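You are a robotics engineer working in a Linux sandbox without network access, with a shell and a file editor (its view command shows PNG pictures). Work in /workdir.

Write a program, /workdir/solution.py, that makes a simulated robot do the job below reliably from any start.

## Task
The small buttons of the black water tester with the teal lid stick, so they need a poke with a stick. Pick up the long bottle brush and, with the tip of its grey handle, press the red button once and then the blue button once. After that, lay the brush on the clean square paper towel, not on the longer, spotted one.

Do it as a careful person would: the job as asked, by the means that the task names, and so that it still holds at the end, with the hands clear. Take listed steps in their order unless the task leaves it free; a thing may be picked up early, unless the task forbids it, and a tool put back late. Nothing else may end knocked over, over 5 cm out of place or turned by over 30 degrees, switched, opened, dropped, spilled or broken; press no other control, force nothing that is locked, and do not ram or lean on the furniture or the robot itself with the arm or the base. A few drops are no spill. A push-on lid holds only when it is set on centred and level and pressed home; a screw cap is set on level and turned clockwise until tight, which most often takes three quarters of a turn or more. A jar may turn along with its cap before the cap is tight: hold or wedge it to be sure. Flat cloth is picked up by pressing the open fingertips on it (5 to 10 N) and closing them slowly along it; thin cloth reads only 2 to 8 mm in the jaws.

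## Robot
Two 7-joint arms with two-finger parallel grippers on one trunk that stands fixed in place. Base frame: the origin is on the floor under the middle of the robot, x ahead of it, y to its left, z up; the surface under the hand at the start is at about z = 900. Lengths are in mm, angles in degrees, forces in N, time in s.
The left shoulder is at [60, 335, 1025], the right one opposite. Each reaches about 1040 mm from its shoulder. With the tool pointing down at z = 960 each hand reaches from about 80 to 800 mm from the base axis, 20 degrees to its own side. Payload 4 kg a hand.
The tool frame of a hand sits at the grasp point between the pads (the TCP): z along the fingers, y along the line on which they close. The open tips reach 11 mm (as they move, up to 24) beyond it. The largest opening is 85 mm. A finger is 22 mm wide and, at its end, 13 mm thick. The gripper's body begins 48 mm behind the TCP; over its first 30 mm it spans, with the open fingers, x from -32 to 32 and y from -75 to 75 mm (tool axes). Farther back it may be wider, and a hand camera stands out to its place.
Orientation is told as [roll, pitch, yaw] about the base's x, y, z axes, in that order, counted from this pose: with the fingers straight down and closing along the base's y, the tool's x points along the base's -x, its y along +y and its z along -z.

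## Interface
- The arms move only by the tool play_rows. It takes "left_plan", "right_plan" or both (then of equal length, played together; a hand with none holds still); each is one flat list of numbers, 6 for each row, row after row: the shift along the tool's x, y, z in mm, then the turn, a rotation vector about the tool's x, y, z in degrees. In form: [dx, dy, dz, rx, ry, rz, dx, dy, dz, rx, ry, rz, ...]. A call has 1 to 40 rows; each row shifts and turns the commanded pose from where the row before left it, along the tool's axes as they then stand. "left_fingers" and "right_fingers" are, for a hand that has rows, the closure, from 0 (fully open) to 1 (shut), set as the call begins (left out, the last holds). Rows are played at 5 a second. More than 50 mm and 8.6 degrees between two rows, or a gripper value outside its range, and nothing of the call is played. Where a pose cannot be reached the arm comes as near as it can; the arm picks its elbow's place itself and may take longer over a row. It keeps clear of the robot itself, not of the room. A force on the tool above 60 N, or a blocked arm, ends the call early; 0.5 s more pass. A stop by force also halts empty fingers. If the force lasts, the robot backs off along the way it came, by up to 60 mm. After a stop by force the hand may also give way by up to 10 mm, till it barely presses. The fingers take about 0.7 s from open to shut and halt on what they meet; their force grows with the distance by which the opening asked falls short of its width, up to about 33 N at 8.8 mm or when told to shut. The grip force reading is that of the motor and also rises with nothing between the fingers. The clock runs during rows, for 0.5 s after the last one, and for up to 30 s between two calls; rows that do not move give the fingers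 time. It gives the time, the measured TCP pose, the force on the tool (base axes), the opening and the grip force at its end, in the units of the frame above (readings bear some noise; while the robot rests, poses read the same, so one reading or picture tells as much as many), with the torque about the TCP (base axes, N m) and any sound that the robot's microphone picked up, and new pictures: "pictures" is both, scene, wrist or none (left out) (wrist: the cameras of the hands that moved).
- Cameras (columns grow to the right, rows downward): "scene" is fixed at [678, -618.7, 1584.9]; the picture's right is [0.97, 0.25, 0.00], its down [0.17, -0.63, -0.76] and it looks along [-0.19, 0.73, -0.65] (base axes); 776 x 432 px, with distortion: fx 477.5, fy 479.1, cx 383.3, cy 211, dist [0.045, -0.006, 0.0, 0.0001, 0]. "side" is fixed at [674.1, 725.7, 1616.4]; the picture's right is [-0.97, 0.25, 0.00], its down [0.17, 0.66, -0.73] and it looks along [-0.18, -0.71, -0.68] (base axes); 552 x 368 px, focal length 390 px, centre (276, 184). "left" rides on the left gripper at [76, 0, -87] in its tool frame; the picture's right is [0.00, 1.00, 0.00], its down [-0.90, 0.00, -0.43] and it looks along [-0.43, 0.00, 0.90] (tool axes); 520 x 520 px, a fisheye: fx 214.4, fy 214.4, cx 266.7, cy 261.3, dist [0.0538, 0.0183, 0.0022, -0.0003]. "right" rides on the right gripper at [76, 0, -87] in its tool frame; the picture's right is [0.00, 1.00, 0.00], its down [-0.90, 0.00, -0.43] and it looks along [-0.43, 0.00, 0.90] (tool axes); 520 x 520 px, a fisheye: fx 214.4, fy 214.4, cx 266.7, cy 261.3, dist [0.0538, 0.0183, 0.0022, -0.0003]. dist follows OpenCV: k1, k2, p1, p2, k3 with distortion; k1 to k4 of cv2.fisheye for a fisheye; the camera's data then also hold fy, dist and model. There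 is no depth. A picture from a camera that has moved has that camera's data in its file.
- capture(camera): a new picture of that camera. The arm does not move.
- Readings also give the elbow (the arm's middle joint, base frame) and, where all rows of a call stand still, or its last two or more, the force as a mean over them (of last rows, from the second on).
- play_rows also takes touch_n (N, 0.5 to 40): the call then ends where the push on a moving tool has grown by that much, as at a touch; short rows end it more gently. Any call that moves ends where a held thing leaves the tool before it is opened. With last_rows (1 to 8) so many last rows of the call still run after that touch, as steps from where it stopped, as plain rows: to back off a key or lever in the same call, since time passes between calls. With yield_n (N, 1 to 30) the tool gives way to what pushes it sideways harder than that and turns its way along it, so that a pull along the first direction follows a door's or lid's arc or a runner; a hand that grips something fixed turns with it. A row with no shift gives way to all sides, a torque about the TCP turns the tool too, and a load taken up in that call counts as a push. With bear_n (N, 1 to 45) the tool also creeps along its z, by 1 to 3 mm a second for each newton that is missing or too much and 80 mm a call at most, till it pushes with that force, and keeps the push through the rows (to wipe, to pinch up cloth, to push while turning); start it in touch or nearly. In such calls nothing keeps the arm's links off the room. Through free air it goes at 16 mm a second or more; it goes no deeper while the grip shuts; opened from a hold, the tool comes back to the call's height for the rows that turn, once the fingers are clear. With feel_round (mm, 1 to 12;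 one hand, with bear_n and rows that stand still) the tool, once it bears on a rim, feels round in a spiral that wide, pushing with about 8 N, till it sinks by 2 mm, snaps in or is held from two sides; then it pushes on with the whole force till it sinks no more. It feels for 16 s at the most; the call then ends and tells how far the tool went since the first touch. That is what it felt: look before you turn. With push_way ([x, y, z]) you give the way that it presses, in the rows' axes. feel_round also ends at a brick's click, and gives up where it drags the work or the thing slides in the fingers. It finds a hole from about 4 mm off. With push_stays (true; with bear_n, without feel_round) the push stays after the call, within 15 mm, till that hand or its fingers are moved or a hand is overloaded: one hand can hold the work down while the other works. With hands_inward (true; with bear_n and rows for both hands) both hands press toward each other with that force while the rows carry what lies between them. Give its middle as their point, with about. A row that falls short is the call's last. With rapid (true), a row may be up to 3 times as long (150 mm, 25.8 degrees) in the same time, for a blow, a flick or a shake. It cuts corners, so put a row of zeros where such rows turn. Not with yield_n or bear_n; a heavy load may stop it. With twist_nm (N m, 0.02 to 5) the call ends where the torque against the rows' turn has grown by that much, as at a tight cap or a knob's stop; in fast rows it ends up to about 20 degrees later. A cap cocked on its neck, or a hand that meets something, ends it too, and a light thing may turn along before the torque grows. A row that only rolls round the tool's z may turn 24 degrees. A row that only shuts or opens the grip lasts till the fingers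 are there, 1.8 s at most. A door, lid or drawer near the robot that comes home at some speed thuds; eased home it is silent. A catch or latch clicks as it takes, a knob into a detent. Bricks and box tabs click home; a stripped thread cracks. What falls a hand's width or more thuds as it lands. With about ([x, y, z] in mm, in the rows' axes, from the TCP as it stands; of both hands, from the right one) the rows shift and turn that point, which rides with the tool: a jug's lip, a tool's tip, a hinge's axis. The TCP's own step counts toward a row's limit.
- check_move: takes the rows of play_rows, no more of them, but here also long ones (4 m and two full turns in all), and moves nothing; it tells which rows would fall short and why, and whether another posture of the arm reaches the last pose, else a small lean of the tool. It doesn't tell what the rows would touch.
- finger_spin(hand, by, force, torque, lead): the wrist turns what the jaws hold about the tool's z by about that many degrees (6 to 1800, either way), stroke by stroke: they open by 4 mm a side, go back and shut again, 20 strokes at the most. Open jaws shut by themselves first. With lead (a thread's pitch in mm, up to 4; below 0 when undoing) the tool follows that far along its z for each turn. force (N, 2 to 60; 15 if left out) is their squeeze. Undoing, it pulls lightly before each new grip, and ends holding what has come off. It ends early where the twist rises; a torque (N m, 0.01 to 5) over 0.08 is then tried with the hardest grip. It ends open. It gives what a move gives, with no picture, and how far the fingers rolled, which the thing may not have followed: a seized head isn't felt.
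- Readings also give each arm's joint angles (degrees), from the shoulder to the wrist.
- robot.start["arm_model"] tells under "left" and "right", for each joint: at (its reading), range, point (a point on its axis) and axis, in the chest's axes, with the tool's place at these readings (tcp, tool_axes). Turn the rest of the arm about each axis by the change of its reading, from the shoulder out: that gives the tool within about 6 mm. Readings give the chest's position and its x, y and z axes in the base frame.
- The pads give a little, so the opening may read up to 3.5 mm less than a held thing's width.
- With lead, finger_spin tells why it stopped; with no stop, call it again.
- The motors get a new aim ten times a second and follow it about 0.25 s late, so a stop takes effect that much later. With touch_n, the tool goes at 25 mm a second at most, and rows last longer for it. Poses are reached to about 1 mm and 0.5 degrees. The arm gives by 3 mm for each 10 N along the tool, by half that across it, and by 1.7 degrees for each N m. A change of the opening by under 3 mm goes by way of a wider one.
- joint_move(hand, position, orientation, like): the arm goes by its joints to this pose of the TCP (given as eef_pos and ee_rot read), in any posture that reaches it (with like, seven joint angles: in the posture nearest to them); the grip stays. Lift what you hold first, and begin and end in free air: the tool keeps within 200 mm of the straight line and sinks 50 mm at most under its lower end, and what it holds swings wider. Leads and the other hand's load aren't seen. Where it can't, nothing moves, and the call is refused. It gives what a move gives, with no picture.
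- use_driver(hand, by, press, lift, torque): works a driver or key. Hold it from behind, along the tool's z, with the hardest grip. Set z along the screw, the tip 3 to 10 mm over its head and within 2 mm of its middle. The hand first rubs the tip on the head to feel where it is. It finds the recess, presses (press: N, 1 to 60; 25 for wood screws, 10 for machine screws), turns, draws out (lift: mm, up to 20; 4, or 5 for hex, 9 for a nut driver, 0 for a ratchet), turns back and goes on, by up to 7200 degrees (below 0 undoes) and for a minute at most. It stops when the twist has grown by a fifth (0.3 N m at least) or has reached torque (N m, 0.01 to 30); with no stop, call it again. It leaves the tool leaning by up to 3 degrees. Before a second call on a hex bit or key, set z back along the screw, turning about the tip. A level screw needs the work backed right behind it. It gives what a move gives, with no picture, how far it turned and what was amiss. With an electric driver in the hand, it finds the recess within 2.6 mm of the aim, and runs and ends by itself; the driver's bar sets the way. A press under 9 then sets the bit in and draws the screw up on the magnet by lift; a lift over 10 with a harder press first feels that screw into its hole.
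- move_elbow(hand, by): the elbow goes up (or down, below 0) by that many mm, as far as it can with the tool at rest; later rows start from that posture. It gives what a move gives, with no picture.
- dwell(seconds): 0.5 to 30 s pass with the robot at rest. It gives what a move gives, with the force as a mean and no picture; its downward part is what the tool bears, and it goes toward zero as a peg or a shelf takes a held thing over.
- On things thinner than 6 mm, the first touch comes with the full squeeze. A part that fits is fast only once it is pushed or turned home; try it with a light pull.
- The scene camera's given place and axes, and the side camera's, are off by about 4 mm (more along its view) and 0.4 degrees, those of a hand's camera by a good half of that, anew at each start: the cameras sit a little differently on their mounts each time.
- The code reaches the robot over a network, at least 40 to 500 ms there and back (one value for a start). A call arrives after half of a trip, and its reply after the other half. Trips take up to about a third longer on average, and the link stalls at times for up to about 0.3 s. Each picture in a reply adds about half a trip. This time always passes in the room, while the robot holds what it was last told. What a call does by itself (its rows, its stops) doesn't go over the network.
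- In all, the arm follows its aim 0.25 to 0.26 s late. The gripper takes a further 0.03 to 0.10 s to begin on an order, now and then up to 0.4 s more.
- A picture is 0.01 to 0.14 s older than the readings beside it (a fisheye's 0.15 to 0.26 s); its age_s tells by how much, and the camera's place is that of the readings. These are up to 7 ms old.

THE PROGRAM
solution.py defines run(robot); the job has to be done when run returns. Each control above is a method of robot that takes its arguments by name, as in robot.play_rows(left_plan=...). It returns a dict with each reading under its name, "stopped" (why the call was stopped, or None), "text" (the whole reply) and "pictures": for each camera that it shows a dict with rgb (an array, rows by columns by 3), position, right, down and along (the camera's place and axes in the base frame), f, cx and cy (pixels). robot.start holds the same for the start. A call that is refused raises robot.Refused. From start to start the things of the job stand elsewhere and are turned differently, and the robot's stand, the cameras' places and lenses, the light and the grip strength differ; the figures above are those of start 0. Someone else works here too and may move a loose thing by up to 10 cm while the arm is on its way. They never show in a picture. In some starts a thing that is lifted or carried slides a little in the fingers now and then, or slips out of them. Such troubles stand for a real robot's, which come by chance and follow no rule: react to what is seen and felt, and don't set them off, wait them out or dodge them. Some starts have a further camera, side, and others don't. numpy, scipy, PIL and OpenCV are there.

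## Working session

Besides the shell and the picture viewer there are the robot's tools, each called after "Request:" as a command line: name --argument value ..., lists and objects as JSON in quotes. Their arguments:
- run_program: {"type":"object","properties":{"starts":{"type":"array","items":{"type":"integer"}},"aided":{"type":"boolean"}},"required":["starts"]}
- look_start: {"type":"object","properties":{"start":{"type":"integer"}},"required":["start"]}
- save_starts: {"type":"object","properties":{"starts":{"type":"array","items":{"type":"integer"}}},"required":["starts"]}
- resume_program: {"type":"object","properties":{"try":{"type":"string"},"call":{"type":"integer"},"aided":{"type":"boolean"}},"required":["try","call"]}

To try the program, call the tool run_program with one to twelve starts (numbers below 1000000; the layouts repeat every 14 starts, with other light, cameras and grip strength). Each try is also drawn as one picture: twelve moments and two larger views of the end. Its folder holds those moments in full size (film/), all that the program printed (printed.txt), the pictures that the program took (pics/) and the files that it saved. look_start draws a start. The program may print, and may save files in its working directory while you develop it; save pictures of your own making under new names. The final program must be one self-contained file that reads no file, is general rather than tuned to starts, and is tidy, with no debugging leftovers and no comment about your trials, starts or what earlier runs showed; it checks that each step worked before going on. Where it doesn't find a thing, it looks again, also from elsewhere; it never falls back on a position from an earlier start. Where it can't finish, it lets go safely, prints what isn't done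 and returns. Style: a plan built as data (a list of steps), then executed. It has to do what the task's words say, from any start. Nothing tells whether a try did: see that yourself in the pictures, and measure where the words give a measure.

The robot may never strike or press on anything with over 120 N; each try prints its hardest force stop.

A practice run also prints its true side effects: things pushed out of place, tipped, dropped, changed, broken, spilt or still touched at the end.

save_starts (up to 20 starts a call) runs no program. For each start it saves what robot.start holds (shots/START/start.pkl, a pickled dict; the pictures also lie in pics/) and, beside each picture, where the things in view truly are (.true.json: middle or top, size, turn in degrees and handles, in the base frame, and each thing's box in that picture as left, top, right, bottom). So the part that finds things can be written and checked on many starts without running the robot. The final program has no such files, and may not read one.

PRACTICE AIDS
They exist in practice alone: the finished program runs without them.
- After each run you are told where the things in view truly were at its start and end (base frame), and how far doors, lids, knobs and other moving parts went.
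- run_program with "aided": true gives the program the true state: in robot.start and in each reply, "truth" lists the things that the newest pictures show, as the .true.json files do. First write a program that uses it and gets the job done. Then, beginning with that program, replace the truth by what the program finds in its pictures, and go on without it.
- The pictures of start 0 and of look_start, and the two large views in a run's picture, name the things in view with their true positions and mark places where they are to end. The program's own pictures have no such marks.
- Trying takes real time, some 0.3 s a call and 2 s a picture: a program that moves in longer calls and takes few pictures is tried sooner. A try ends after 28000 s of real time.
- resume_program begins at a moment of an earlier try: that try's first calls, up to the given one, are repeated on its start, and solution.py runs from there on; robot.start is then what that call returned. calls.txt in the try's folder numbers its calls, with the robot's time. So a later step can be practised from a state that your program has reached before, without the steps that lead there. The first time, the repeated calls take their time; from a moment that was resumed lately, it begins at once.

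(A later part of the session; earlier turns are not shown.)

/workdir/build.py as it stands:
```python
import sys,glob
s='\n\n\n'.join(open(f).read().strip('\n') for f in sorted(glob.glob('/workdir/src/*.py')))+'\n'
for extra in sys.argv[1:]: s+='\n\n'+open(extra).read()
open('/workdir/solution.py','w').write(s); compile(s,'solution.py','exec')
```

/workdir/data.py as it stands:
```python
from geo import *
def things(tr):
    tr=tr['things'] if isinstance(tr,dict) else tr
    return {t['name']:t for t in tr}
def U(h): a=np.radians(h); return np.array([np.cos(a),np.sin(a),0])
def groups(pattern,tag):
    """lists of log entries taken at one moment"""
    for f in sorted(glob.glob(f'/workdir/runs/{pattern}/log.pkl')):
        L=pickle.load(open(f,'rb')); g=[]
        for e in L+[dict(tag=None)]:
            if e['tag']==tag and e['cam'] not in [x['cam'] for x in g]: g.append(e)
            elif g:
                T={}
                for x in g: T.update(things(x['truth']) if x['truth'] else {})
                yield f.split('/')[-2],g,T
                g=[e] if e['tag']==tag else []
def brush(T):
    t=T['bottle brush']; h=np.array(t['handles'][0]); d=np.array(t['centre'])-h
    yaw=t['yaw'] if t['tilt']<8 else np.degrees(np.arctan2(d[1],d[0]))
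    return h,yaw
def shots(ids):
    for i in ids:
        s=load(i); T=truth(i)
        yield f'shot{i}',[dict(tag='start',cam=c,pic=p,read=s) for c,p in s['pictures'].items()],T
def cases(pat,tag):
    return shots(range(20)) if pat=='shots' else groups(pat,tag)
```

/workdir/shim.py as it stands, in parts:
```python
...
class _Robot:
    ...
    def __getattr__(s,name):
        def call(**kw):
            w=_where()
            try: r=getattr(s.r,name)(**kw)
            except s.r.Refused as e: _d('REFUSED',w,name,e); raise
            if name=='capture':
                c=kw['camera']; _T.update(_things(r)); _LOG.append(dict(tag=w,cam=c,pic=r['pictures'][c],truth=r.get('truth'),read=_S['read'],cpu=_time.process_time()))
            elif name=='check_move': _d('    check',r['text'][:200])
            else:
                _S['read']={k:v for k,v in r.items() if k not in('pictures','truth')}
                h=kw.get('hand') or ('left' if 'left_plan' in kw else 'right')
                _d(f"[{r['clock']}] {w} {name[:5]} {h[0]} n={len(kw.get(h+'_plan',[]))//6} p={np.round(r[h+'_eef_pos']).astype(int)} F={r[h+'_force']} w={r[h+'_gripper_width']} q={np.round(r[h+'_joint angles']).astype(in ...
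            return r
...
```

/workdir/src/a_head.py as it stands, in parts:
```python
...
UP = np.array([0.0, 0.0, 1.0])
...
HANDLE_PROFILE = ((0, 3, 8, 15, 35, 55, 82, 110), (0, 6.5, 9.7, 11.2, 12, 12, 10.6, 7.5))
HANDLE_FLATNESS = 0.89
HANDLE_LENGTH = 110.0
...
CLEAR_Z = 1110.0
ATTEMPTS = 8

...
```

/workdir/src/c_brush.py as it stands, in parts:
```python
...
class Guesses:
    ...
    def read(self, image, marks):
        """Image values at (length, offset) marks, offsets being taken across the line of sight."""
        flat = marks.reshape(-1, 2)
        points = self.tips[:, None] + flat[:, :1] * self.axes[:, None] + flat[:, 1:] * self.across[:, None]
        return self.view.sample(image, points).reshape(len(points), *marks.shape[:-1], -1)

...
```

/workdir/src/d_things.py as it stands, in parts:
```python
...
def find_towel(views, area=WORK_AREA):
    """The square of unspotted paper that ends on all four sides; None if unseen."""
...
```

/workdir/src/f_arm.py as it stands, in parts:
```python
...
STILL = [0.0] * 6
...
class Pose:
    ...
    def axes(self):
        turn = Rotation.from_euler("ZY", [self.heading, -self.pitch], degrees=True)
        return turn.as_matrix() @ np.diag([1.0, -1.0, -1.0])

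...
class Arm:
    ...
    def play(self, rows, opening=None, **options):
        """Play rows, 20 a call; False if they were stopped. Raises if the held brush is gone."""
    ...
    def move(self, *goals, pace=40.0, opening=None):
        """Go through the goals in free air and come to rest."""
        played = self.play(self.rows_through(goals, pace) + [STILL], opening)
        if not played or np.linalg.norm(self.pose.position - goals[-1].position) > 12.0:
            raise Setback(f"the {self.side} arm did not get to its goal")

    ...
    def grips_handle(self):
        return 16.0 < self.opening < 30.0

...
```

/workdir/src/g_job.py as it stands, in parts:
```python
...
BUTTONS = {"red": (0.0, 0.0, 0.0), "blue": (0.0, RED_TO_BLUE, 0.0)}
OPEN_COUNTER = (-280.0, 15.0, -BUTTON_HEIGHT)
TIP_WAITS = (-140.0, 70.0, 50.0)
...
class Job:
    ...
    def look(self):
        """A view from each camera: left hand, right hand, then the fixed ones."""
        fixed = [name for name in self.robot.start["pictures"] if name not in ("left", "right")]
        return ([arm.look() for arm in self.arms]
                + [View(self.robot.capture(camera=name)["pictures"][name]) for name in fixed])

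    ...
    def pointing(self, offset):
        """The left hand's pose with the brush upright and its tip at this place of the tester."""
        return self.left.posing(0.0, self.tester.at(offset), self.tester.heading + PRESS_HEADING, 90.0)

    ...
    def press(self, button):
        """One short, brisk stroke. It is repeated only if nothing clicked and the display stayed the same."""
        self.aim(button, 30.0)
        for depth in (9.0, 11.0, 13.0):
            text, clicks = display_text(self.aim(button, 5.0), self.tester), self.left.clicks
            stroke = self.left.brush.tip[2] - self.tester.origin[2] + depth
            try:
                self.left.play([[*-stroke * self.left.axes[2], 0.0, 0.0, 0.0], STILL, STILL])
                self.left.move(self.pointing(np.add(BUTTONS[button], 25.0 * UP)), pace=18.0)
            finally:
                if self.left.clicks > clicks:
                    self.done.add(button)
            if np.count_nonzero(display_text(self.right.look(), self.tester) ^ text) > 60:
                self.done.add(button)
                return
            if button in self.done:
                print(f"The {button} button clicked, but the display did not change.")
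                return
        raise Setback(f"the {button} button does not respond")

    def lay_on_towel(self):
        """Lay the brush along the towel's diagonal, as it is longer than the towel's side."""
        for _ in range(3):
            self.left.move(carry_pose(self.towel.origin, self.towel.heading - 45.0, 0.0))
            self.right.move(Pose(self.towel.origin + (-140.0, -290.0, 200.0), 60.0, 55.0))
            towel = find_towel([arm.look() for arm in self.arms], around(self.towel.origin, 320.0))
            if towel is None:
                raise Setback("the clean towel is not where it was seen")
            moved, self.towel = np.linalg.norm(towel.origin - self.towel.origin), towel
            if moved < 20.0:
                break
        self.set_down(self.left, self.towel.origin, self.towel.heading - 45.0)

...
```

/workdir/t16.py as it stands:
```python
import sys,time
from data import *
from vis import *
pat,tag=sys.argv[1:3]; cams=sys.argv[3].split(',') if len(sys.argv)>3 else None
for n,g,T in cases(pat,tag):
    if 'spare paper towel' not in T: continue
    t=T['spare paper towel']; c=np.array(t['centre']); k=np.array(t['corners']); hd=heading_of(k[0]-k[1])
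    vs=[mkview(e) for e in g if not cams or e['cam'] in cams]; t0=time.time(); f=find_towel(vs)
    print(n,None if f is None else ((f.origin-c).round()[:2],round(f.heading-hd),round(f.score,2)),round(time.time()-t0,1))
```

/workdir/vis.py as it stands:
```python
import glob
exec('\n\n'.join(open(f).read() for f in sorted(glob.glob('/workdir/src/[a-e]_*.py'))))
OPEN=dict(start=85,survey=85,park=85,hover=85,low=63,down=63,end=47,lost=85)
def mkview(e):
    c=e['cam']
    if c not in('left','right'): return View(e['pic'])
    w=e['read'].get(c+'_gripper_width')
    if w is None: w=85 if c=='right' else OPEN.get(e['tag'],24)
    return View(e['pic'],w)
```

View /workdir/z.png

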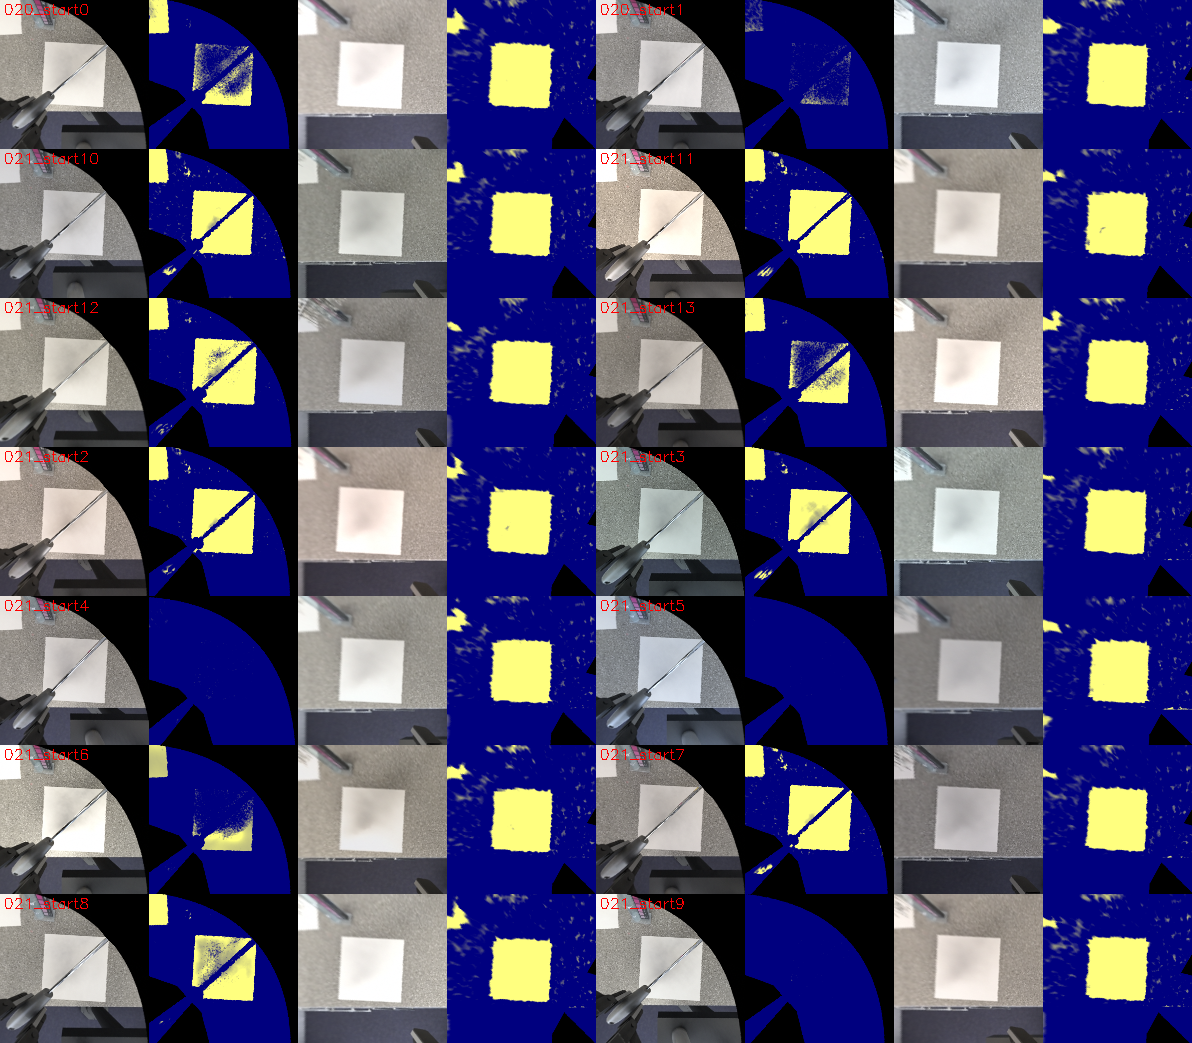

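```bash
cd /workdir; export OMP_NUM_THREADS=1; python t16.py '02[01]_*' lay_on_towel right | awk '{printf "%s | ", $0; if(NR%3==0) print ""}'; cut -c1-190 runs/021_start4/dev.txt | grep -v "survey\|check" | sed -n 1,140p
```

```text
020_start0 (array([-4.,  1.]), 0, 0.93) 0.6 | 020_start1 (array([-3.,  5.]), 0, 0.88) 0.9 | 020_start1 (array([1., 4.]), 0, 0.89) 0.3 | 
020_start1 (array([1., 4.]), 0, 0.88) 0.3 | 020_start1 (array([-3.,  5.]), 0, 0.88) 0.3 | 020_start1 (array([0., 0.]), 0, 0.89) 0.3 | 
020_start1 (array([-3.,  5.]), 0, 0.88) 0.3 | 020_start1 (array([1., 4.]), 0, 0.88) 0.3 | 021_start10 (array([-0.,  5.]), 0, 0.9) 0.3 | 
021_start11 (array([-2.,  3.]), 0, 0.9) 0.3 | 021_start12 (array([-0.,  4.]), 0, 0.9) 0.3 | 021_start13 (array([0., 0.]), 0, 0.91) 0.3 | 
021_start13 (array([1., 4.]), 0, 0.9) 0.3 | 021_start2 (array([-0.,  4.]), 0, 0.94) 0.4 | 021_start3 (array([-2.,  6.]), 0, 0.9) 0.4 | 
021_start4 (array([-3.,  1.]), 0, 0.89) 0.8 | 021_start4 (array([-3.,  1.]), 0, 0.89) 0.4 | 021_start4 (array([-3.,  1.]), 0, 0.9) 0.4 | 
021_start4 (array([-3.,  1.]), 0, 0.89) 0.4 | 021_start5 (array([-4., -7.]), 0, 0.87) 0.4 | 021_start5 (array([ -4., -11.]), 0, 0.86) 0.4 | 
021_start5 (array([-4., -7.]), 0, 0.86) 0.4 | 021_start5 (array([-3., -3.]), 0, 0.86) 0.4 | 021_start5 (array([-4., -7.]), 0, 0.87) 0.4 | 
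021_start5 (array([-4., -7.]), 0, 0.86) 0.4 | 021_start5 (array([-3., -3.]), 0, 0.87) 0.4 | 021_start5 (array([-4., -7.]), 0, 0.87) 0.4 | 
021_start6 (array([-4.,  1.]), 0, 0.88) 0.3 | 021_start7 (array([2., 2.]), 0, 0.89) 0.3 | 021_start8 (array([-5.,  6.]), 0, 0.89) 0.4 | 
021_start9 (array([-2.,  3.]), 0, 0.9) 1.1 | 021_start9 (array([-2.,  3.]), 0, 0.9) 0.4 | 021_start9 (array([-2.,  3.]), 0, 0.91) 0.4 | 
021_start9 (array([-2.,  3.]), 0, 0.9) 0.3 | 021_start9 (array([-2.,  3.]), 0, 0.9) 0.3 | 021_start9 (array([-2.,  3.]), 0, 0.9) 0.3 | 
021_start9 (array([-2.,  3.]), 0, 0.9) 0.3 | 021_start9 (array([-2.,  3.]), 0, 0.91) 0.3 |     #3 mount_offset [-0.7 -0.7 -1.3] (0.1s)
    #3 mount_offset [-0.5 -0.6 -1.3] (0.0s)
    #7 find_tester score 0.00 at [785.9 159.6 969. ] hd 0.3 ERR [5.9 4.6 0. ] (4.4s)
    #7 find_towel score 0.86 at [450.9 451.1 900. ] hd -3.0 ERR [0.9 1.1 0. ] (0.9s)
    #7 spot_brush score 1.83 tip [ 547.9 -202.9  908.7] hd 115 ERR [-3.   5.   0.1] 0.0 (1.6s)
[32.3] take_brush play_ r n=9 p=[ 330 -480 1200] F=[-0.2, 0.4, 0.0] w=85.1 q=[ 52 -46  60  95   4  82  55]  
[36.9] take_brush.pick_up play_ l n=18 p=[ 503 -107 1054] F=[-0.7, 0.6, 0.1] w=85.1 q=[  30   35  -23   61    9   71 -164]  
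    #8 fit_lying score 0.83 tip [ 549.2 -211.1  908.7] hd 113 shift [ 1.3 -8.2  0. ] 2.0 ERR [-1.7 -3.2  0.1] 2.0 (0.3s)
[39.2] take_brush.pick_up play_ l n=5 p=[ 516 -132  979] F=[0.4, 0.0, -0.3] w=63.1 q=[  31   41  -24   64   11   62 -164]  
    #9 fit_lying score 0.79 tip [ 549.7 -210.9  908.7] hd 114 shift [0.5 0.2 0. ] 0.5 ERR [-1.2 -2.9  0.1] 1.5 (0.3s)
[42.7] take_brush.pick_up play_ l n=4 p=[ 521 -147  928] F=[0.2, -0.5, 1.0] w=63.1 q=[  32   45  -22   66   12   56 -165]  
    #10 fit_lying score 0.79 tip [ 548.9 -208.   908.7] hd 113 shift [-0.8  2.9  0. ] 0.5 ERR [-2.  -0.   0.1] 2.0 (0.2s)
[45.5] take_brush.pick_up play_ l n=5 p=[ 521 -146  929] F=[-0.4, -0.5, 0.2] w=24.3 q=[  32   45  -22   66   12   56 -165]  
[47.1] take_brush.pick_up play_ l n=4 p=[ 521 -147  959] F=[0.2, -0.1, -0.5] w=24.3 q=[  32   44  -24   63   13   60 -165]  
[51.8] take_brush play_ l n=20 p=[ 457  153 1040] F=[0.0, -0.5, -1.0] w=24.3 q=[ -9  27 -47  82  15  82 -72]  
[54.2] take_brush play_ l n=7 p=[ 408  189 1041] F=[-0.3, 0.5, -0.6] w=0.0 q=[-24  20 -62  95  18  76 -31]  stopped in row 7 (left hand): the held thing left the tool; the commanded pose is 
>>> Setback: the brush slipped out of the fingers.
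[56.3] let_go play_ l n=5 p=[ 408  189 1041] F=[0.4, 0.1, -1.1] w=47.1 q=[-24  20 -62  95  18  76 -31]  
[57.8] let_go play_ l n=4 p=[ 376  202 1110] F=[-1.5, -0.1, -0.6] w=47.1 q=[-32  10 -65  89  10  86 -23]  
[58.9] let_go play_ r n=2 p=[ 330 -480 1200] F=[0.3, 0.5, 0.7] w=85.1 q=[ 52 -46  60  95   4  82  55]  
    #14 find_tester score 0.00 at [785.6 159.6 969. ] hd 0.4 ERR [ 5.6  4.6 -0. ] (2.7s)
    #14 find_towel score 0.86 at [453.8 453.8 900. ] hd 0.0 ERR [3.8 3.8 0. ] (0.4s)
    #14 spot_brush score 2.29 tip [357.9 132.7 908.7] hd -5 ERR [ 6.8  4.5 -3.8] 4.5 (1.3s)
[76.5] take_brush play_ r n=9 p=[ 328 -480 1200] F=[-0.1, 0.2, 0.6] w=85.1 q=[ 53 -47  59  94   5  82  53]  
[79.0] take_brush.pick_up play_ l n=8 p=[ 463  122 1052] F=[-0.1, -0.7, -0.6] w=85.2 q=[ 13  34 -22  64   5  99 -27]  
    #15 fit_lying score 0.87 tip [349.6 129.4 908.7] hd -5 shift [-8.3 -3.3  0. ] 0.0 ERR [-1.5  1.2 -3.8] 4.5 (0.3s)
[81.4] take_brush.pick_up play_ l n=5 p=[436 124 981] F=[0.4, 0.1, 0.1] w=63.0 q=[ 12  32 -22  79   4  85 -28]  
    #16 fit_lying score 0.92 tip [347.6 130.1 908.7] hd -6 shift [-1.9  0.8  0. ] 0.5 ERR [-3.5  2.  -3.8] 4.7 (0.3s)
[85.0] take_brush.pick_up play_ l n=4 p=[418 123 927] F=[0.4, -0.2, 0.7] w=63.0 q=[ 12  34 -21  88   5  75 -28]  
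    #17 fit_lying score 0.87 tip [346.4 128.1 908.7] hd -4 shift [-1.2 -2.1  0. ] 1.0 ERR [-4.7 -0.1 -3.8] 4.4 (0.3s)
[87.7] take_brush.pick_up play_ l n=5 p=[418 123 928] F=[-0.1, 0.1, 0.4] w=24.2 q=[ 12  34 -22  88   5  75 -28]  
[89.2] take_brush.pick_up play_ l n=4 p=[417 123 957] F=[0.2, -0.1, -0.5] w=24.2 q=[ 13  32 -22  85   4  80 -28]  
[91.5] take_brush play_ l n=8 p=[ 409  189 1040] F=[0.5, -0.4, -0.9] w=24.2 q=[  4  12 -22  96   5  74 -17]  
[96.2] face_tester play_ l n=11 p=[ 633  230 1092] F=[-0.4, 0.3, -0.6] w=24.0 q=[ 39  12  35 128  15 -28 -18]  
[100.5] face_tester play_ r n=17 p=[ 713   -1 1053] F=[-0.6, -0.3, -0.3] w=85.1 q=[150 -63 105  93   8   3  56]  
    #18 find_tester score 0.00 at [777.6 153.6 969. ] hd 0.0 ERR [-2.4 -1.4  0. ] (0.1s)
[103.2] press.aim play_ l n=8 p=[ 765  155 1072] F=[-0.1, 0.4, -0.6] w=24.0 q=[ 38  31  31 104  12 -22 -26]  
    #19 fit_held score 0.89 tip [ 777.7  153.1 1002.9] hd -178 shift [-0.6  0.1  4. ] 0.8 ERR [ 7.8  0.8 -1.7] 10.1 (3.6s)
    CRUTCH
[108.5] press.aim play_ l n=3 p=[ 762  157 1066] F=[0.3, -1.0, 0.0] w=24.0 q=[ 40  36  34 110   6 -40 -24]  
    #20 fit_held score 0.85 tip [ 783.6  152.9 1000.9] hd 167 shift [ 6.4 -1.2  0.9] 9.0 ERR [7.4 1.4 0.8] 9.7 (2.2s)
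    CRUTCH
[112.2] press.aim play_ l n=3 p=[ 763  156 1040] F=[0.1, 0.2, -0.8] w=24.0 q=[ 40  40  34 111   3 -44 -23]  
    #21 fit_held score 0.86 tip [783.1 152.4 971.4] hd 171 shift [ 5.3 -0.9 -2.8] 9.0 ERR [ 7.   1.8 -2.7] 9.6 (3.5s)
    CRUTCH
    #21 display_text lit 0 (0.0s)
[117.4] press play_ l n=3 p=[ 764  156 1032] F=[-0.7, 0.0, 5.6] w=24.0 q=[ 40  41  34 111   2 -46 -23] click 
[118.7] press play_ l n=3 p=[ 764  156 1054] F=[-0.6, -0.1, -0.1] w=23.4 q=[ 40  38  34 110   3 -41 -22]  
    #22 display_text lit 830 (0.1s)
[120.5] press.aim play_ l n=3 p=[ 764  199 1065] F=[-0.9, -0.7, -0.5] w=23.4 q=[ 34  35  33 112  12 -43 -26]  
    #23 fit_held score 0.84 tip [783.  195.5 997.6] hd 170 shift [ 6.  -1.1 -1.7] 9.0 ERR [ 6.4  2.  -1.5] 9.0 (2.0s)
[124.1] press.aim play_ l n=3 p=[ 769  199 1068] F=[-0.4, 0.7, -0.6] w=23.4 q=[ 30  31  29 106  21 -27 -31]  
    #24 fit_held score 0.83 tip [778.4 197.2 997.3] hd -173 shift [-0.3  0.1 -1. ] 0.2 ERR [ 6.5  0.8 -3.4] 9.2 (4.1s)
    CRUTCH
[129.9] press.aim play_ l n=3 p=[ 764  198 1065] F=[-0.5, -1.1, -0.2] w=23.4 q=[ 34  36  34 112  10 -44 -25]  
    #25 fit_held score 0.84 tip [783.4 195.  997.6] hd 170 shift [ 6.4 -1.1 -1.1] 9.0 ERR [ 5.3  1.  -1.4] 8.8 (2.2s)
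[133.7] press.aim play_ l n=3 p=[ 769  198 1069] F=[0.4, 0.0, -0.8] w=23.4 q=[ 30  31  28 106  21 -26 -31]  
    #26 fit_held score 0.84 tip [778.2 196.6 997.8] hd 56 shift [-0.  -0.  -1.5] 0.0 ERR [ 5.3  1.7 -3.8] 8.9 (2.0s)
[137.1] press.aim play_ l n=2 p=[ 768  198 1045] F=[0.5, -0.7, -0.1] w=23.4 q=[ 33  34  32 107  19 -30 -31]  
    #27 fit_held score 0.84 tip [788.6 195.1 952.8] hd 171 shift [ 11.6  -1.9 -21.6] 15.8 ERR [ 17.6  -1.6 -24.8] 24.6 (1.8s)
    CRUTCH
[140.5] press.aim play_ l n=3 p=[ 764  199 1040] F=[-0.1, -0.1, -0.1] w=23.4 q=[ 35  39  35 113  10 -47 -27]  
    #28 fit_held score 0.86 tip [784.6 195.  973.8] hd 169 shift [ 7.3 -1.3  0.5] 9.8 ERR [ 6.9  1.6 -0.2] 9.8 (2.1s)
    CRUTCH
    #28 display_text lit 786 (0.0s)
[144.3] press play_ l n=3 p=[ 765  199 1032] F=[-1.4, 0.3, 6.5] w=23.4 q=[ 34  40  34 113   9 -49 -27] click 
[145.6] press play_ l n=3 p=[ 764  199 1053] F=[0.1, -0.1, -0.3] w=23.4 q=[ 34  37  34 112  12 -45 -27]  
    #29 display_text lit 520 (0.1s)
[150.4] lay_on_towel play_ l n=14 p=[ 383  523 1042] F=[0.5, 1.2, -0.9] w=23.4 q=[ 12  13  54  97 169 -75 -91]  
[155.1] lay_on_towel play_ r n=12 p=[ 314  164 1100] F=[0.4, -0.4, 0.1] w=85.1 q=[176 -12 103 119 -94 -18  98]  
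    #31 find_towel None (0.3s)
>>> Setback: the clean towel is not where it was seen.
[160.7] let_go play_ r n=18 p=[ 333 -479 1201] F=[-0.5, -0.8, -0.7] w=85.1 q=[  98  -76   15   93 -132 -113  175]  
[163.6] let_go play_ l n=11 p=[ 403  185 1038] F=[0.5, -0.3, -1.4] w=21.6 q=[  79   18   74   99  162  -76 -171]  
[165.1] let_go.set_down play_ l n=4 p=[402 185 963] F=[-0.1, -0.6, -0.8] w=21.6 q=[  70   34   76  102  148  -78 -156]  
[169.2] let_go.set_down play_ l n=16 p=[402 186 927] F=[0.3, -0.3, -0.1] w=21.3 q=[  70   38   76  106  143  -75 -151]  stopped in row 16 (left hand): the force on the tool changed by as muc
[171.3] let_go.set_down play_ l n=5 p=[402 185 927] F=[-0.8, -0.1, 0.8] w=47.3 q=[  70   38   76  106  143  -75 -151]  
[173.6] let_go.set_down play_ l n=8 p=[ 319  221 1111] F=[-0.6, 0.9, -0.1] w=47.3 q=[  95   29  114   96  156 -102 -150]  
[174.7] let_go play_ l n=2 p=[ 318  221 1111] F=[0.4, -0.1, 0.0] w=47.3 q=[  95   29  114   96  156 -102 -150]  
[175.8] let_go play_ r n=2 p=[ 334 -479 1201] F=[0.1, 0.4, -0.3] w=85.1 q=[  98  -76   15   93 -132 -113  175]  
    #35 find_tester score 0.00 at [785.7 159.8 969. ] hd 0.5 ERR [5.7 4.8 0. ] (1.6s)
    #35 find_towel score 0.86 at [453.8 453.8 900. ] hd 0.0 ERR [3.8 3.8 0. ] (0.2s)
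    #35 spot_brush score 2.44 tip [347.2 198.3 908.7] hd -10 ERR [ 9.9  6.9 -3.9] 5.2 (1.2s)
[215.5] take_brush play_ r n=9 p=[ 330 -480 1199] F=[0.5, -0.3, -0.3] w=85.1 q=[ 54 -49  58  95   7  82  51]  
[218.1] take_brush.pick_up play_ l n=8 p=[ 453  180 1054] F=[-0.2, -0.1, 0.6] w=84.8 q=[ 10  28 -15  71   3  97 -15]  
    #36 fit_lying score 0.82 tip [335.3 193.8 908.7] hd -10 shift [-12.   -4.6   0. ] 0.5 ERR [-2.   2.3 -3.9] 4.8 (0.2s)
[220.6] take_brush.pick_up play_ l n=6 p=[419 178 980] F=[-1.0, 0.3, 0.7] w=63.1 q=[ 10  27 -16  87   3  82 -16]  
    #37 fit_lying score 0.88 tip [336.4 194.2 908.7] hd -10 shift [1.1 0.4 0. ] 0.5 ERR [-0.9  2.7 -3.9] 5.2 (0.3s)
[224.1] take_brush.pick_up play_ l n=4 p=[406 182 927] F=[0.3, 0.4, 0.3] w=63.1 q=[ 10  29 -15  95   3  73 -16]  
    #38 fit_lying score 0.83 tip [333.7 196.3 908.7] hd -11 shift [-2.7  2.1  0. ] 0.5 ERR [-3.6  4.8 -3.9] 5.6 (0.3s)
[227.0] take_brush.pick_up play_ l n=5 p=[406 182 927] F=[-0.1, -0.3, -0.5] w=20.8 q=[ 10  29 -15  95   3  73 -16]  
[228.5] take_brush.pick_up play_ l n=4 p=[406 182 957] F=[0.3, 0.4, -0.4] w=20.8 q=[ 10  27 -16  92   3  78 -16]  
[230.7] take_brush play_ l n=7 p=[ 409  189 1041] F=[0.4, -0.5, -1.2] w=20.5 q=[  9  11 -16  96   3  74 -16]  
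[233.4] lay_on_towel play_ l n=10 p=[ 384  523 1042] F=[-0.2, -0.4, 0.0] w=20.5 q=[-28  10   3  96   0  74  76]  
[239.3] lay_on_towel play_ r n=18 p=[ 314  163 1102] F=[-0.5, 0.1, -0.7] w=85.1 q=[ 54   5 -12 116  50   6 -52]  
    #40 find_towel None (0.3s)
>>> Setback: the clean towel is not where it was seen.
[245.6] let_go play_ r n=18 p=[ 327 -480 1198] F=[-0.1, -0.5, 0.3] w=85.1 q=[ 59 -55  53  95  14  83  42]  
[248.5] let_go play_ l n=11 p=[ 408  190 1039] F=[0.0, 0.8, 0.0] w=20.5 q=[  9  11 -15  96   3  73 -15]  
[250.2] let_go.set_down play_ l n=5 p=[406 190 963] F=[0.3, 0.3, -0.4] w=20.5 q=[  8  27 -17  92   4  79 -16]  
[254.4] let_go.set_down play_ l n=17 p=[407 190 926] F=[0.6, -1.2, -0.1] w=17.4 q=[  8  29 -16  96   4  72 -16]  stopped in row 17 (left hand): the force on the tool changed by as much as wa
[256.5] let_go.set_down play_ l n=5 p=[406 190 926] F=[-0.1, 1.3, -0.5] w=47.1 q=[  8  29 -16  96   4  72 -16]  
[258.9] let_go.set_down play_ l n=8 p=[ 321  225 1110] F=[0.4, -0.1, 0.1] w=47.1 q=[  4   8 -17  89  -1  99 -12]  
[260.1] let_go play_ l n=2 p=[ 321  225 1110] F=[-0.4, -0.3, 0.9] w=47.1 q=[  5   8 -17  89  -1  99 -12]  
[261.2] let_go play_ r n=2 p=[ 327 -480 1198] F=[0.1, 1.0, 0.5] w=85.1 q=[ 59 -55  52  95  14  83  42]  
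    #44 find_tester score 0.00 at [785.7 159.6 969. ] hd 0.1 ERR [5.7 4.6 0. ] (2.1s)
    #44 find_towel score 0.87 at [455.1 454.9 900. ] hd -3.0 ERR [5.1 4.9 0. ] (0.3s)
    #44 spot_brush score 2.53 tip [344.  203.  908.7] hd -10 ERR [ 7.5  7.  -1.7] 3.5 (1.4s)
[277.1] take_brush play_ r n=9 p=[ 329 -480 1200] F=[-0.6, -0.4, 0.3] w=85.1 q=[ 55 -50  57  95   8  82  49]  
[279.6] take_brush.pick_up play_ l n=8 p=[ 448  185 1052] F=[0.0, -0.3, -0.1] w=85.2 q=[  9  28 -17  72   4  97 -15]  
    #45 fit_lying score 0.78 tip [335.2 204.  908.7] hd -13 shift [-8.8  1.1  0. ] 3.0 ERR [-1.2  8.1 -1.7] 6.5 (0.3s)
[281.9] take_brush.pick_up play_ l n=5 p=[419 185 980] F=[0.1, 0.0, -0.1] w=63.3 q=[  9  27 -17  87   4  82 -13]  
    #46 fit_lying score 0.79 tip [334.1 198.8 908.7] hd -11 shift [-1.2 -5.2  0. ] 2.0 ERR [-2.4  2.9 -1.7] 4.5 (0.3s)
[285.4] take_brush.pick_up play_ l n=4 p=[403 185 927] F=[1.0, 0.0, -0.6] w=63.3 q=[ 10  29 -17  95   4  73 -16]  
    #47 fit_lying score 0.80 tip [333.1 199.  908.7] hd -11 shift [-1.   0.2  0. ] 0.0 ERR [-3.4  3.1 -1.7] 4.5 (0.3s)
[288.4] take_brush.pick_up play_ l n=5 p=[404 185 928] F=[-0.8, -0.8, 0.1] w=17.4 q=[ 10  29 -16  95   4  73 -16]  
[289.9] take_brush.pick_up play_ l n=4 p=[404 185 958] F=[0.2, -0.9, -0.7] w=17.4 q=[  9  27 -17  93   4  77 -15]  
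[292.0] take_brush play_ l n=7 p=[ 409  191 1039] F=[-0.4, 0.8, -0.3] w=17.4 q=[  8  11 -17  96   3  74 -15]  
[294.7] lay_on_towel play_ l n=10 p=[ 389  529 1040] F=[0.2, 0.8, -0.3] w=17.4 q=[-30  11   1  95   0  74  79]  
[300.5] lay_on_towel play_ r n=18 p=[ 316  165 1100] F=[-0.7, -0.6, 0.1] w=85.1 q=[ 60   5  -6 117  56   6 -59]  
    #49 find_towel None (0.3s)
>>> Setback: the clean towel is not where it was seen.
[307.0] let_go play_ r n=18 p=[ 330 -480 1199] F=[-0.7, 0.2, 0.6] w=85.1 q=[ 59 -54  54  94  13  83  43]  
[310.1] let_go play_ l n=11 p=[ 408  190 1041] F=[-0.5, -0.2, 0.2] w=17.4 q=[  8  11 -16  96   3  74 -15]  
[311.9] let_go.set_down play_ l n=5 p=[406 190 961] F=[0.1, -0.6, -0.5] w=17.4 q=[  9  26 -15  92   3  78 -15]  
[315.8] let_go.set_down play_ l n=16 p=[406 190 928] F=[-0.2, 0.2, 0.7] w=17.4 q=[ 10  29 -15  95   4  73 -16]  stopped in row 16 (left hand): the force on the tool changed by as much as was
[317.9] let_go.set_down play_ l n=5 p=[406 190 928] F=[0.1, -0.3, 0.0] w=47.0 q=[ 10  29 -15  95   4  73 -16]  
[320.2] let_go.set_down play_ l n=8 p=[ 322  226 1112] F=[0.1, -0.5, -0.6] w=47.0 q=[  6   8 -15  88  -1 100 -11]  
[321.4] let_go play_ l n=2 p=[ 323  226 1111] F=[0.0, -0.2, -0.1] w=47.0 q=[  6   8 -15  88  -1 100 -11]  
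[322.5] let_go play_ r n=2 p=[ 330 -480 1199] F=[0.1, -0.2, -0.6] w=85.1 q=[ 59 -54  54  95  13  83  43]  
    #53 find_tester score 0.00 at [785.8 159.6 969. ] hd 0.3 ERR [5.8 4.6 0. ] (1.5s)
    #53 find_towel score 0.86 at [450.9 451.1 900. ] hd -3.0 ERR [0.9 1.1 0. ] (0.3s)
    #53 spot_brush score 2.51 tip [347.9 202.3 908.7] hd -10 ERR [ 9.5  4.8 -1.6] 4.0 (1.5s)
[338.2] take_brush play_ r n=9 p=[ 330 -480 1200] F=[0.2, 0.3, 0.0] w=85.1 q=[ 55 -48  58  94   7  82  51]  
[340.8] take_brush.pick_up play_ l n=8 p=[ 453  184 1052] F=[-0.5, -0.6, -0.3] w=85.3 q=[  9  28 -16  72   3  97 -14]  
    #54 fit_lying score 0.78 tip [336.  203.7 908.7] hd -12 shift [-11.9   1.4   0. ] 2.0 ERR [-2.4  6.2 -1.6] 6.0 (0.2s)
[343.1] take_brush.pick_up play_ l n=5 p=[422 185 981] F=[-1.0, 0.2, -0.7] w=63.3 q=[  9  27 -16  87   4  82 -14]  
    #55 fit_lying score 0.77 tip [329.4 206.1 908.7] hd -12 shift [-6.6  2.4  0. ] 0.0 ERR [-9.   8.7 -1.6] 6.0 (0.3s)
[346.7] take_brush.pick_up play_ l n=4 p=[398 192 926] F=[-0.3, 0.0, -0.9] w=63.3 q=[  9  28 -16  97   4  72 -14]  
    #56 fit_lying score 0.77 tip [331.9 197.9 908.7] hd -9 shift [ 2.5 -8.2  0. ] 3.0 ERR [-6.5  0.5 -1.6] 3.0 (0.3s)
```

```bash
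cd /workdir; cut -c1-220 runs/021_start4/dev.txt | grep -v "survey\|check\|find_t" | sed -n '125,200p' | grep -v "let_go"; grep -h "slipped" -B2 runs/020*/dev.txt | cut -c1-200; grep -h "left the tool" -B1 runs/00[234]*/printed.txt | cut -c1-200
```

```text
[346.7] take_brush.pick_up play_ l n=4 p=[398 192 926] F=[-0.3, 0.0, -0.9] w=63.3 q=[  9  28 -16  97   4  72 -14]  
    #56 fit_lying score 0.77 tip [331.9 197.9 908.7] hd -9 shift [ 2.5 -8.2  0. ] 3.0 ERR [-6.5  0.5 -1.6] 3.0 (0.3s)
[349.6] take_brush.pick_up play_ l n=5 p=[398 192 927] F=[-0.9, -0.5, -1.4] w=17.8 q=[  9  28 -16  97   4  72 -14]  
[351.1] take_brush.pick_up play_ l n=4 p=[397 192 957] F=[0.6, 0.2, -0.5] w=17.8 q=[  9  26 -16  94   4  77 -14]  
[353.3] take_brush play_ l n=7 p=[ 410  190 1040] F=[-0.9, 0.3, 0.4] w=17.8 q=[  8  11 -16  96   3  74 -15]  
[356.0] lay_on_towel play_ l n=10 p=[ 386  524 1042] F=[-0.3, 0.4, -0.3] w=17.8 q=[-29  10   2  96   0  74  79]  
[362.3] lay_on_towel play_ r n=18 p=[ 311  162 1101] F=[-0.4, -0.6, -0.5] w=85.1 q=[ 51   5 -16 117  64   7 -66]  
>>> Setback: the clean towel is not where it was seen.
    #62 spot_brush score 2.50 tip [351.9 201.6 908.7] hd -10 ERR [ 6.5  7.6 -1.7] 4.5 (1.3s)
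[400.3] take_brush play_ r n=9 p=[ 330 -481 1201] F=[-0.3, 0.5, 0.5] w=85.1 q=[ 52 -46  61  94   3  82  56]  
[402.8] take_brush.pick_up play_ l n=8 p=[ 456  183 1052] F=[-0.3, 0.7, 0.0] w=85.3 q=[  8  29 -18  70   4  98 -15]  
    #63 fit_lying score 0.79 tip [341.6 201.2 908.7] hd -12 shift [-10.2  -0.4   0. ] 1.5 ERR [-3.7  7.2 -1.7] 6.0 (0.3s)
[405.3] take_brush.pick_up play_ l n=5 p=[426 184 981] F=[1.2, 0.0, 0.6] w=63.1 q=[  8  28 -18  86   4  83 -15]  
    #64 fit_lying score 0.82 tip [340.5 195.4 908.7] hd -9 shift [-1.1 -5.8  0. ] 2.5 ERR [-4.8  1.4 -1.7] 3.6 (0.2s)
[408.8] take_brush.pick_up play_ l n=4 p=[410 184 926] F=[-0.3, 0.6, -0.2] w=63.1 q=[  8  30 -17  94   4  73 -17]  
    #65 fit_lying score 0.77 tip [342.6 195.6 908.7] hd -10 shift [2.1 0.3 0. ] 0.5 ERR [-2.8  1.6 -1.7] 4.1 (0.3s)
[411.7] take_brush.pick_up play_ l n=5 p=[410 184 926] F=[0.7, 0.1, 0.7] w=17.7 q=[  8  30 -17  94   4  73 -17]  
[413.2] take_brush.pick_up play_ l n=4 p=[410 184 957] F=[0.2, 0.9, 0.2] w=0.1 q=[  9  28 -17  92   4  78 -18]  
>>> Setback: the brush slipped out of the fingers.
    #69 spot_brush score 2.38 tip [351.2 197.6 908.7] hd -10 ERR [ 8.9  6.5 -1.6] 5.5 (1.5s)
[435.8] take_brush play_ r n=9 p=[ 328 -480 1200] F=[0.7, -0.5, 0.0] w=85.1 q=[ 54 -49  58  95   7  82  50]  
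[438.2] take_brush.pick_up play_ l n=8 p=[ 456  179 1052] F=[0.0, 0.7, -0.4] w=85.3 q=[  9  29 -17  70   4  98 -15]  
    #70 fit_lying score 0.79 tip [338.6 195.2 908.7] hd -10 shift [-12.6  -2.4   0. ] 0.5 ERR [-3.7  4.1 -1.6] 5.0 (0.3s)
[440.5] take_brush.pick_up play_ l n=5 p=[423 181 980] F=[0.3, 0.7, -0.6] w=63.4 q=[  9  28 -17  86   4  82 -17]  
    #71 fit_lying score 0.77 tip [331.1 198.7 908.7] hd -11 shift [-7.5  3.5  0. ] 1.0 ERR [-11.2   7.6  -1.6] 6.0 (0.3s)
[444.1] take_brush.pick_up play_ l n=4 p=[401 186 927] F=[-1.0, -0.6, 0.1] w=63.4 q=[  9  28 -17  96   4  72 -17]  
    #72 fit_lying score 0.77 tip [334.9 191.4 908.7] hd -8 shift [ 3.8 -7.3  0. ] 3.0 ERR [-7.4  0.3 -1.6] 3.0 (0.4s)
[447.1] take_brush.pick_up play_ l n=5 p=[401 186 927] F=[0.5, 0.2, -0.1] w=17.7 q=[  9  28 -17  96   4  72 -17]  
[448.6] take_brush.pick_up play_ l n=4 p=[401 187 958] F=[0.2, 0.5, -0.9] w=17.7 q=[  8  26 -17  93   4  77 -16]  
[450.7] take_brush play_ l n=7 p=[ 408  190 1040] F=[0.7, -0.1, -0.7] w=17.7 q=[  7  11 -18  96   3  74 -15]  
[453.7] lay_on_towel play_ l n=10 p=[ 389  524 1040] F=[-1.0, -1.1, 0.1] w=0.0 q=[-31  11   0  95   0  74  79]  stopped in row 10 (left hand): the held thing left the tool; the commanded pose is now the
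>>> Setback: the brush slipped out of the fingers.
    #76 spot_brush score 0.64 tip [336.9 473.6 908.7] hd -45 ERR [13.2  5.   1.1] 10.2 (1.5s)
    #80 spot_brush score 0.73 tip [336.9 473.6 908.7] hd -45 ERR [13.2  5.   1.1] 10.2 (2.3s)
    #84 spot_brush score 0.74 tip [339.7 470.7 908.7] hd -45 ERR [16.   2.2  1.1] 10.2 (2.6s)
[523.4] take_brush play_ r n=5 p=[ 331 -480 1200] F=[0.3, 0.4, 0.5] w=85.1 q=[ 49 -42  64  94  -2  82  62]  
[526.6] take_brush.pick_up play_ l n=10 p=[ 415  396 1053] F=[0.1, -0.4, -0.3] w=85.4 q=[21 16 29 90  5 86 52]  
    #85 fit_lying score 0.60 tip [322.8 473.2 908.7] hd -39 shift [-16.8   2.4   0. ] 6.0 ERR [-0.8  4.6  1.1] 4.6 (0.3s)
[529.0] take_brush.pick_up play_ l n=6 p=[390 418 980] F=[0.2, 0.8, 0.7] w=63.3 q=[ 18  18  30 102   4  72  49]  
    #86 fit_lying score 0.50 tip [322.8 474.7 908.7] hd -40 shift [-0.   1.5  0. ] 1.0 ERR [-0.9  6.1  1.1] 5.5 (0.3s)
[532.6] take_brush.pick_up play_ l n=4 p=[378 430 927] F=[-0.6, 0.1, 1.0] w=63.3 q=[ 15  20  29 110   3  62  52]  
    #87 fit_lying score 0.54 tip [319.9 474.3 908.7] hd -39 shift [-2.9 -0.4  0. ] 1.0 ERR [-3.8  5.7  1.1] 4.6 (0.3s)
[535.7] take_brush.pick_up play_ l n=5 p=[378 430 928] F=[0.9, -0.2, 0.5] w=20.6 q=[ 15  20  29 110   3  62  52]  
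[537.2] take_brush.pick_up play_ l n=4 p=[378 430 957] F=[-0.1, 0.4, -0.6] w=20.6 q=[ 17  18  31 107   4  67  52]  
[539.5] take_brush play_ l n=15 p=[ 423  282 1022] F=[-0.3, 0.3, 0.5] w=0.0 q=[31 20 23 90  2 84 35]  stopped in row 8 (left hand): the held thing left the tool; the commanded pose is now the 
>>> Setback: the brush slipped out of the fingers.
>>> Not done: lay the brush on the clean towel.
[39.9] lift2 left err=0.5 hp=[116.2  -7.9] w=0.0 q=[  68   42   45   48  -32   91 -152]  
[40.8]  left err=0.0 hp=[116.2  -7.9] w=0.0 q=[  67   42   45   48  -32   91 -152]  stopped in row 1 (left hand): the held thing left the tool; the commanded pose is now the measured one
```

```bash
cd /workdir; export OMP_NUM_THREADS=1; python - <<'E'
def sub(p,*prs):
    s=open(p).read()
    for a,b in prs:
        assert a in s,a
        s=s.replace(a,b)
    open(p,'w').write(s)
sub('src/a_head.py',("HANDLE_FLATNESS = 0.89","HANDLE_FLATNESS = 0.91"),("ATTEMPTS = 8","ATTEMPTS = 12"))
sub('src/f_arm.py',("16.0 < self.opening < 30.0","13.0 < self.opening < 30.0"))
sub('src/g_job.py',("find_towel([arm.look() for arm in self.arms], around","find_towel([self.right.look()], around"),
 ("OPEN_COUNTER = (-280.0,","OPEN_COUNTER = (-265.0,"),
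 ("""                self.left.play([[*-stroke * self.left.axes[2], 0.0, 0.0, 0.0], STILL, STILL])
                self.left.move(self.pointing(np.add(BUTTONS[button], 25.0 * UP)), pace=18.0)
""","""                upward = np.r_[self.left.axes[2], 0.0, 0.0, 0.0]
                self.left.play([-stroke * upward, STILL, STILL, 42.0 * upward, STILL])
"""))
sub('shim.py',("q={np.round(r[h+'_joint angles']).astype(int)}","q={np.round(r[h+'_joint angles']).astype(int)} e={np.round(r[h+'_elbow']).astype(int)}"))
E
python build.py shim.py
```

```text
(no output)
```

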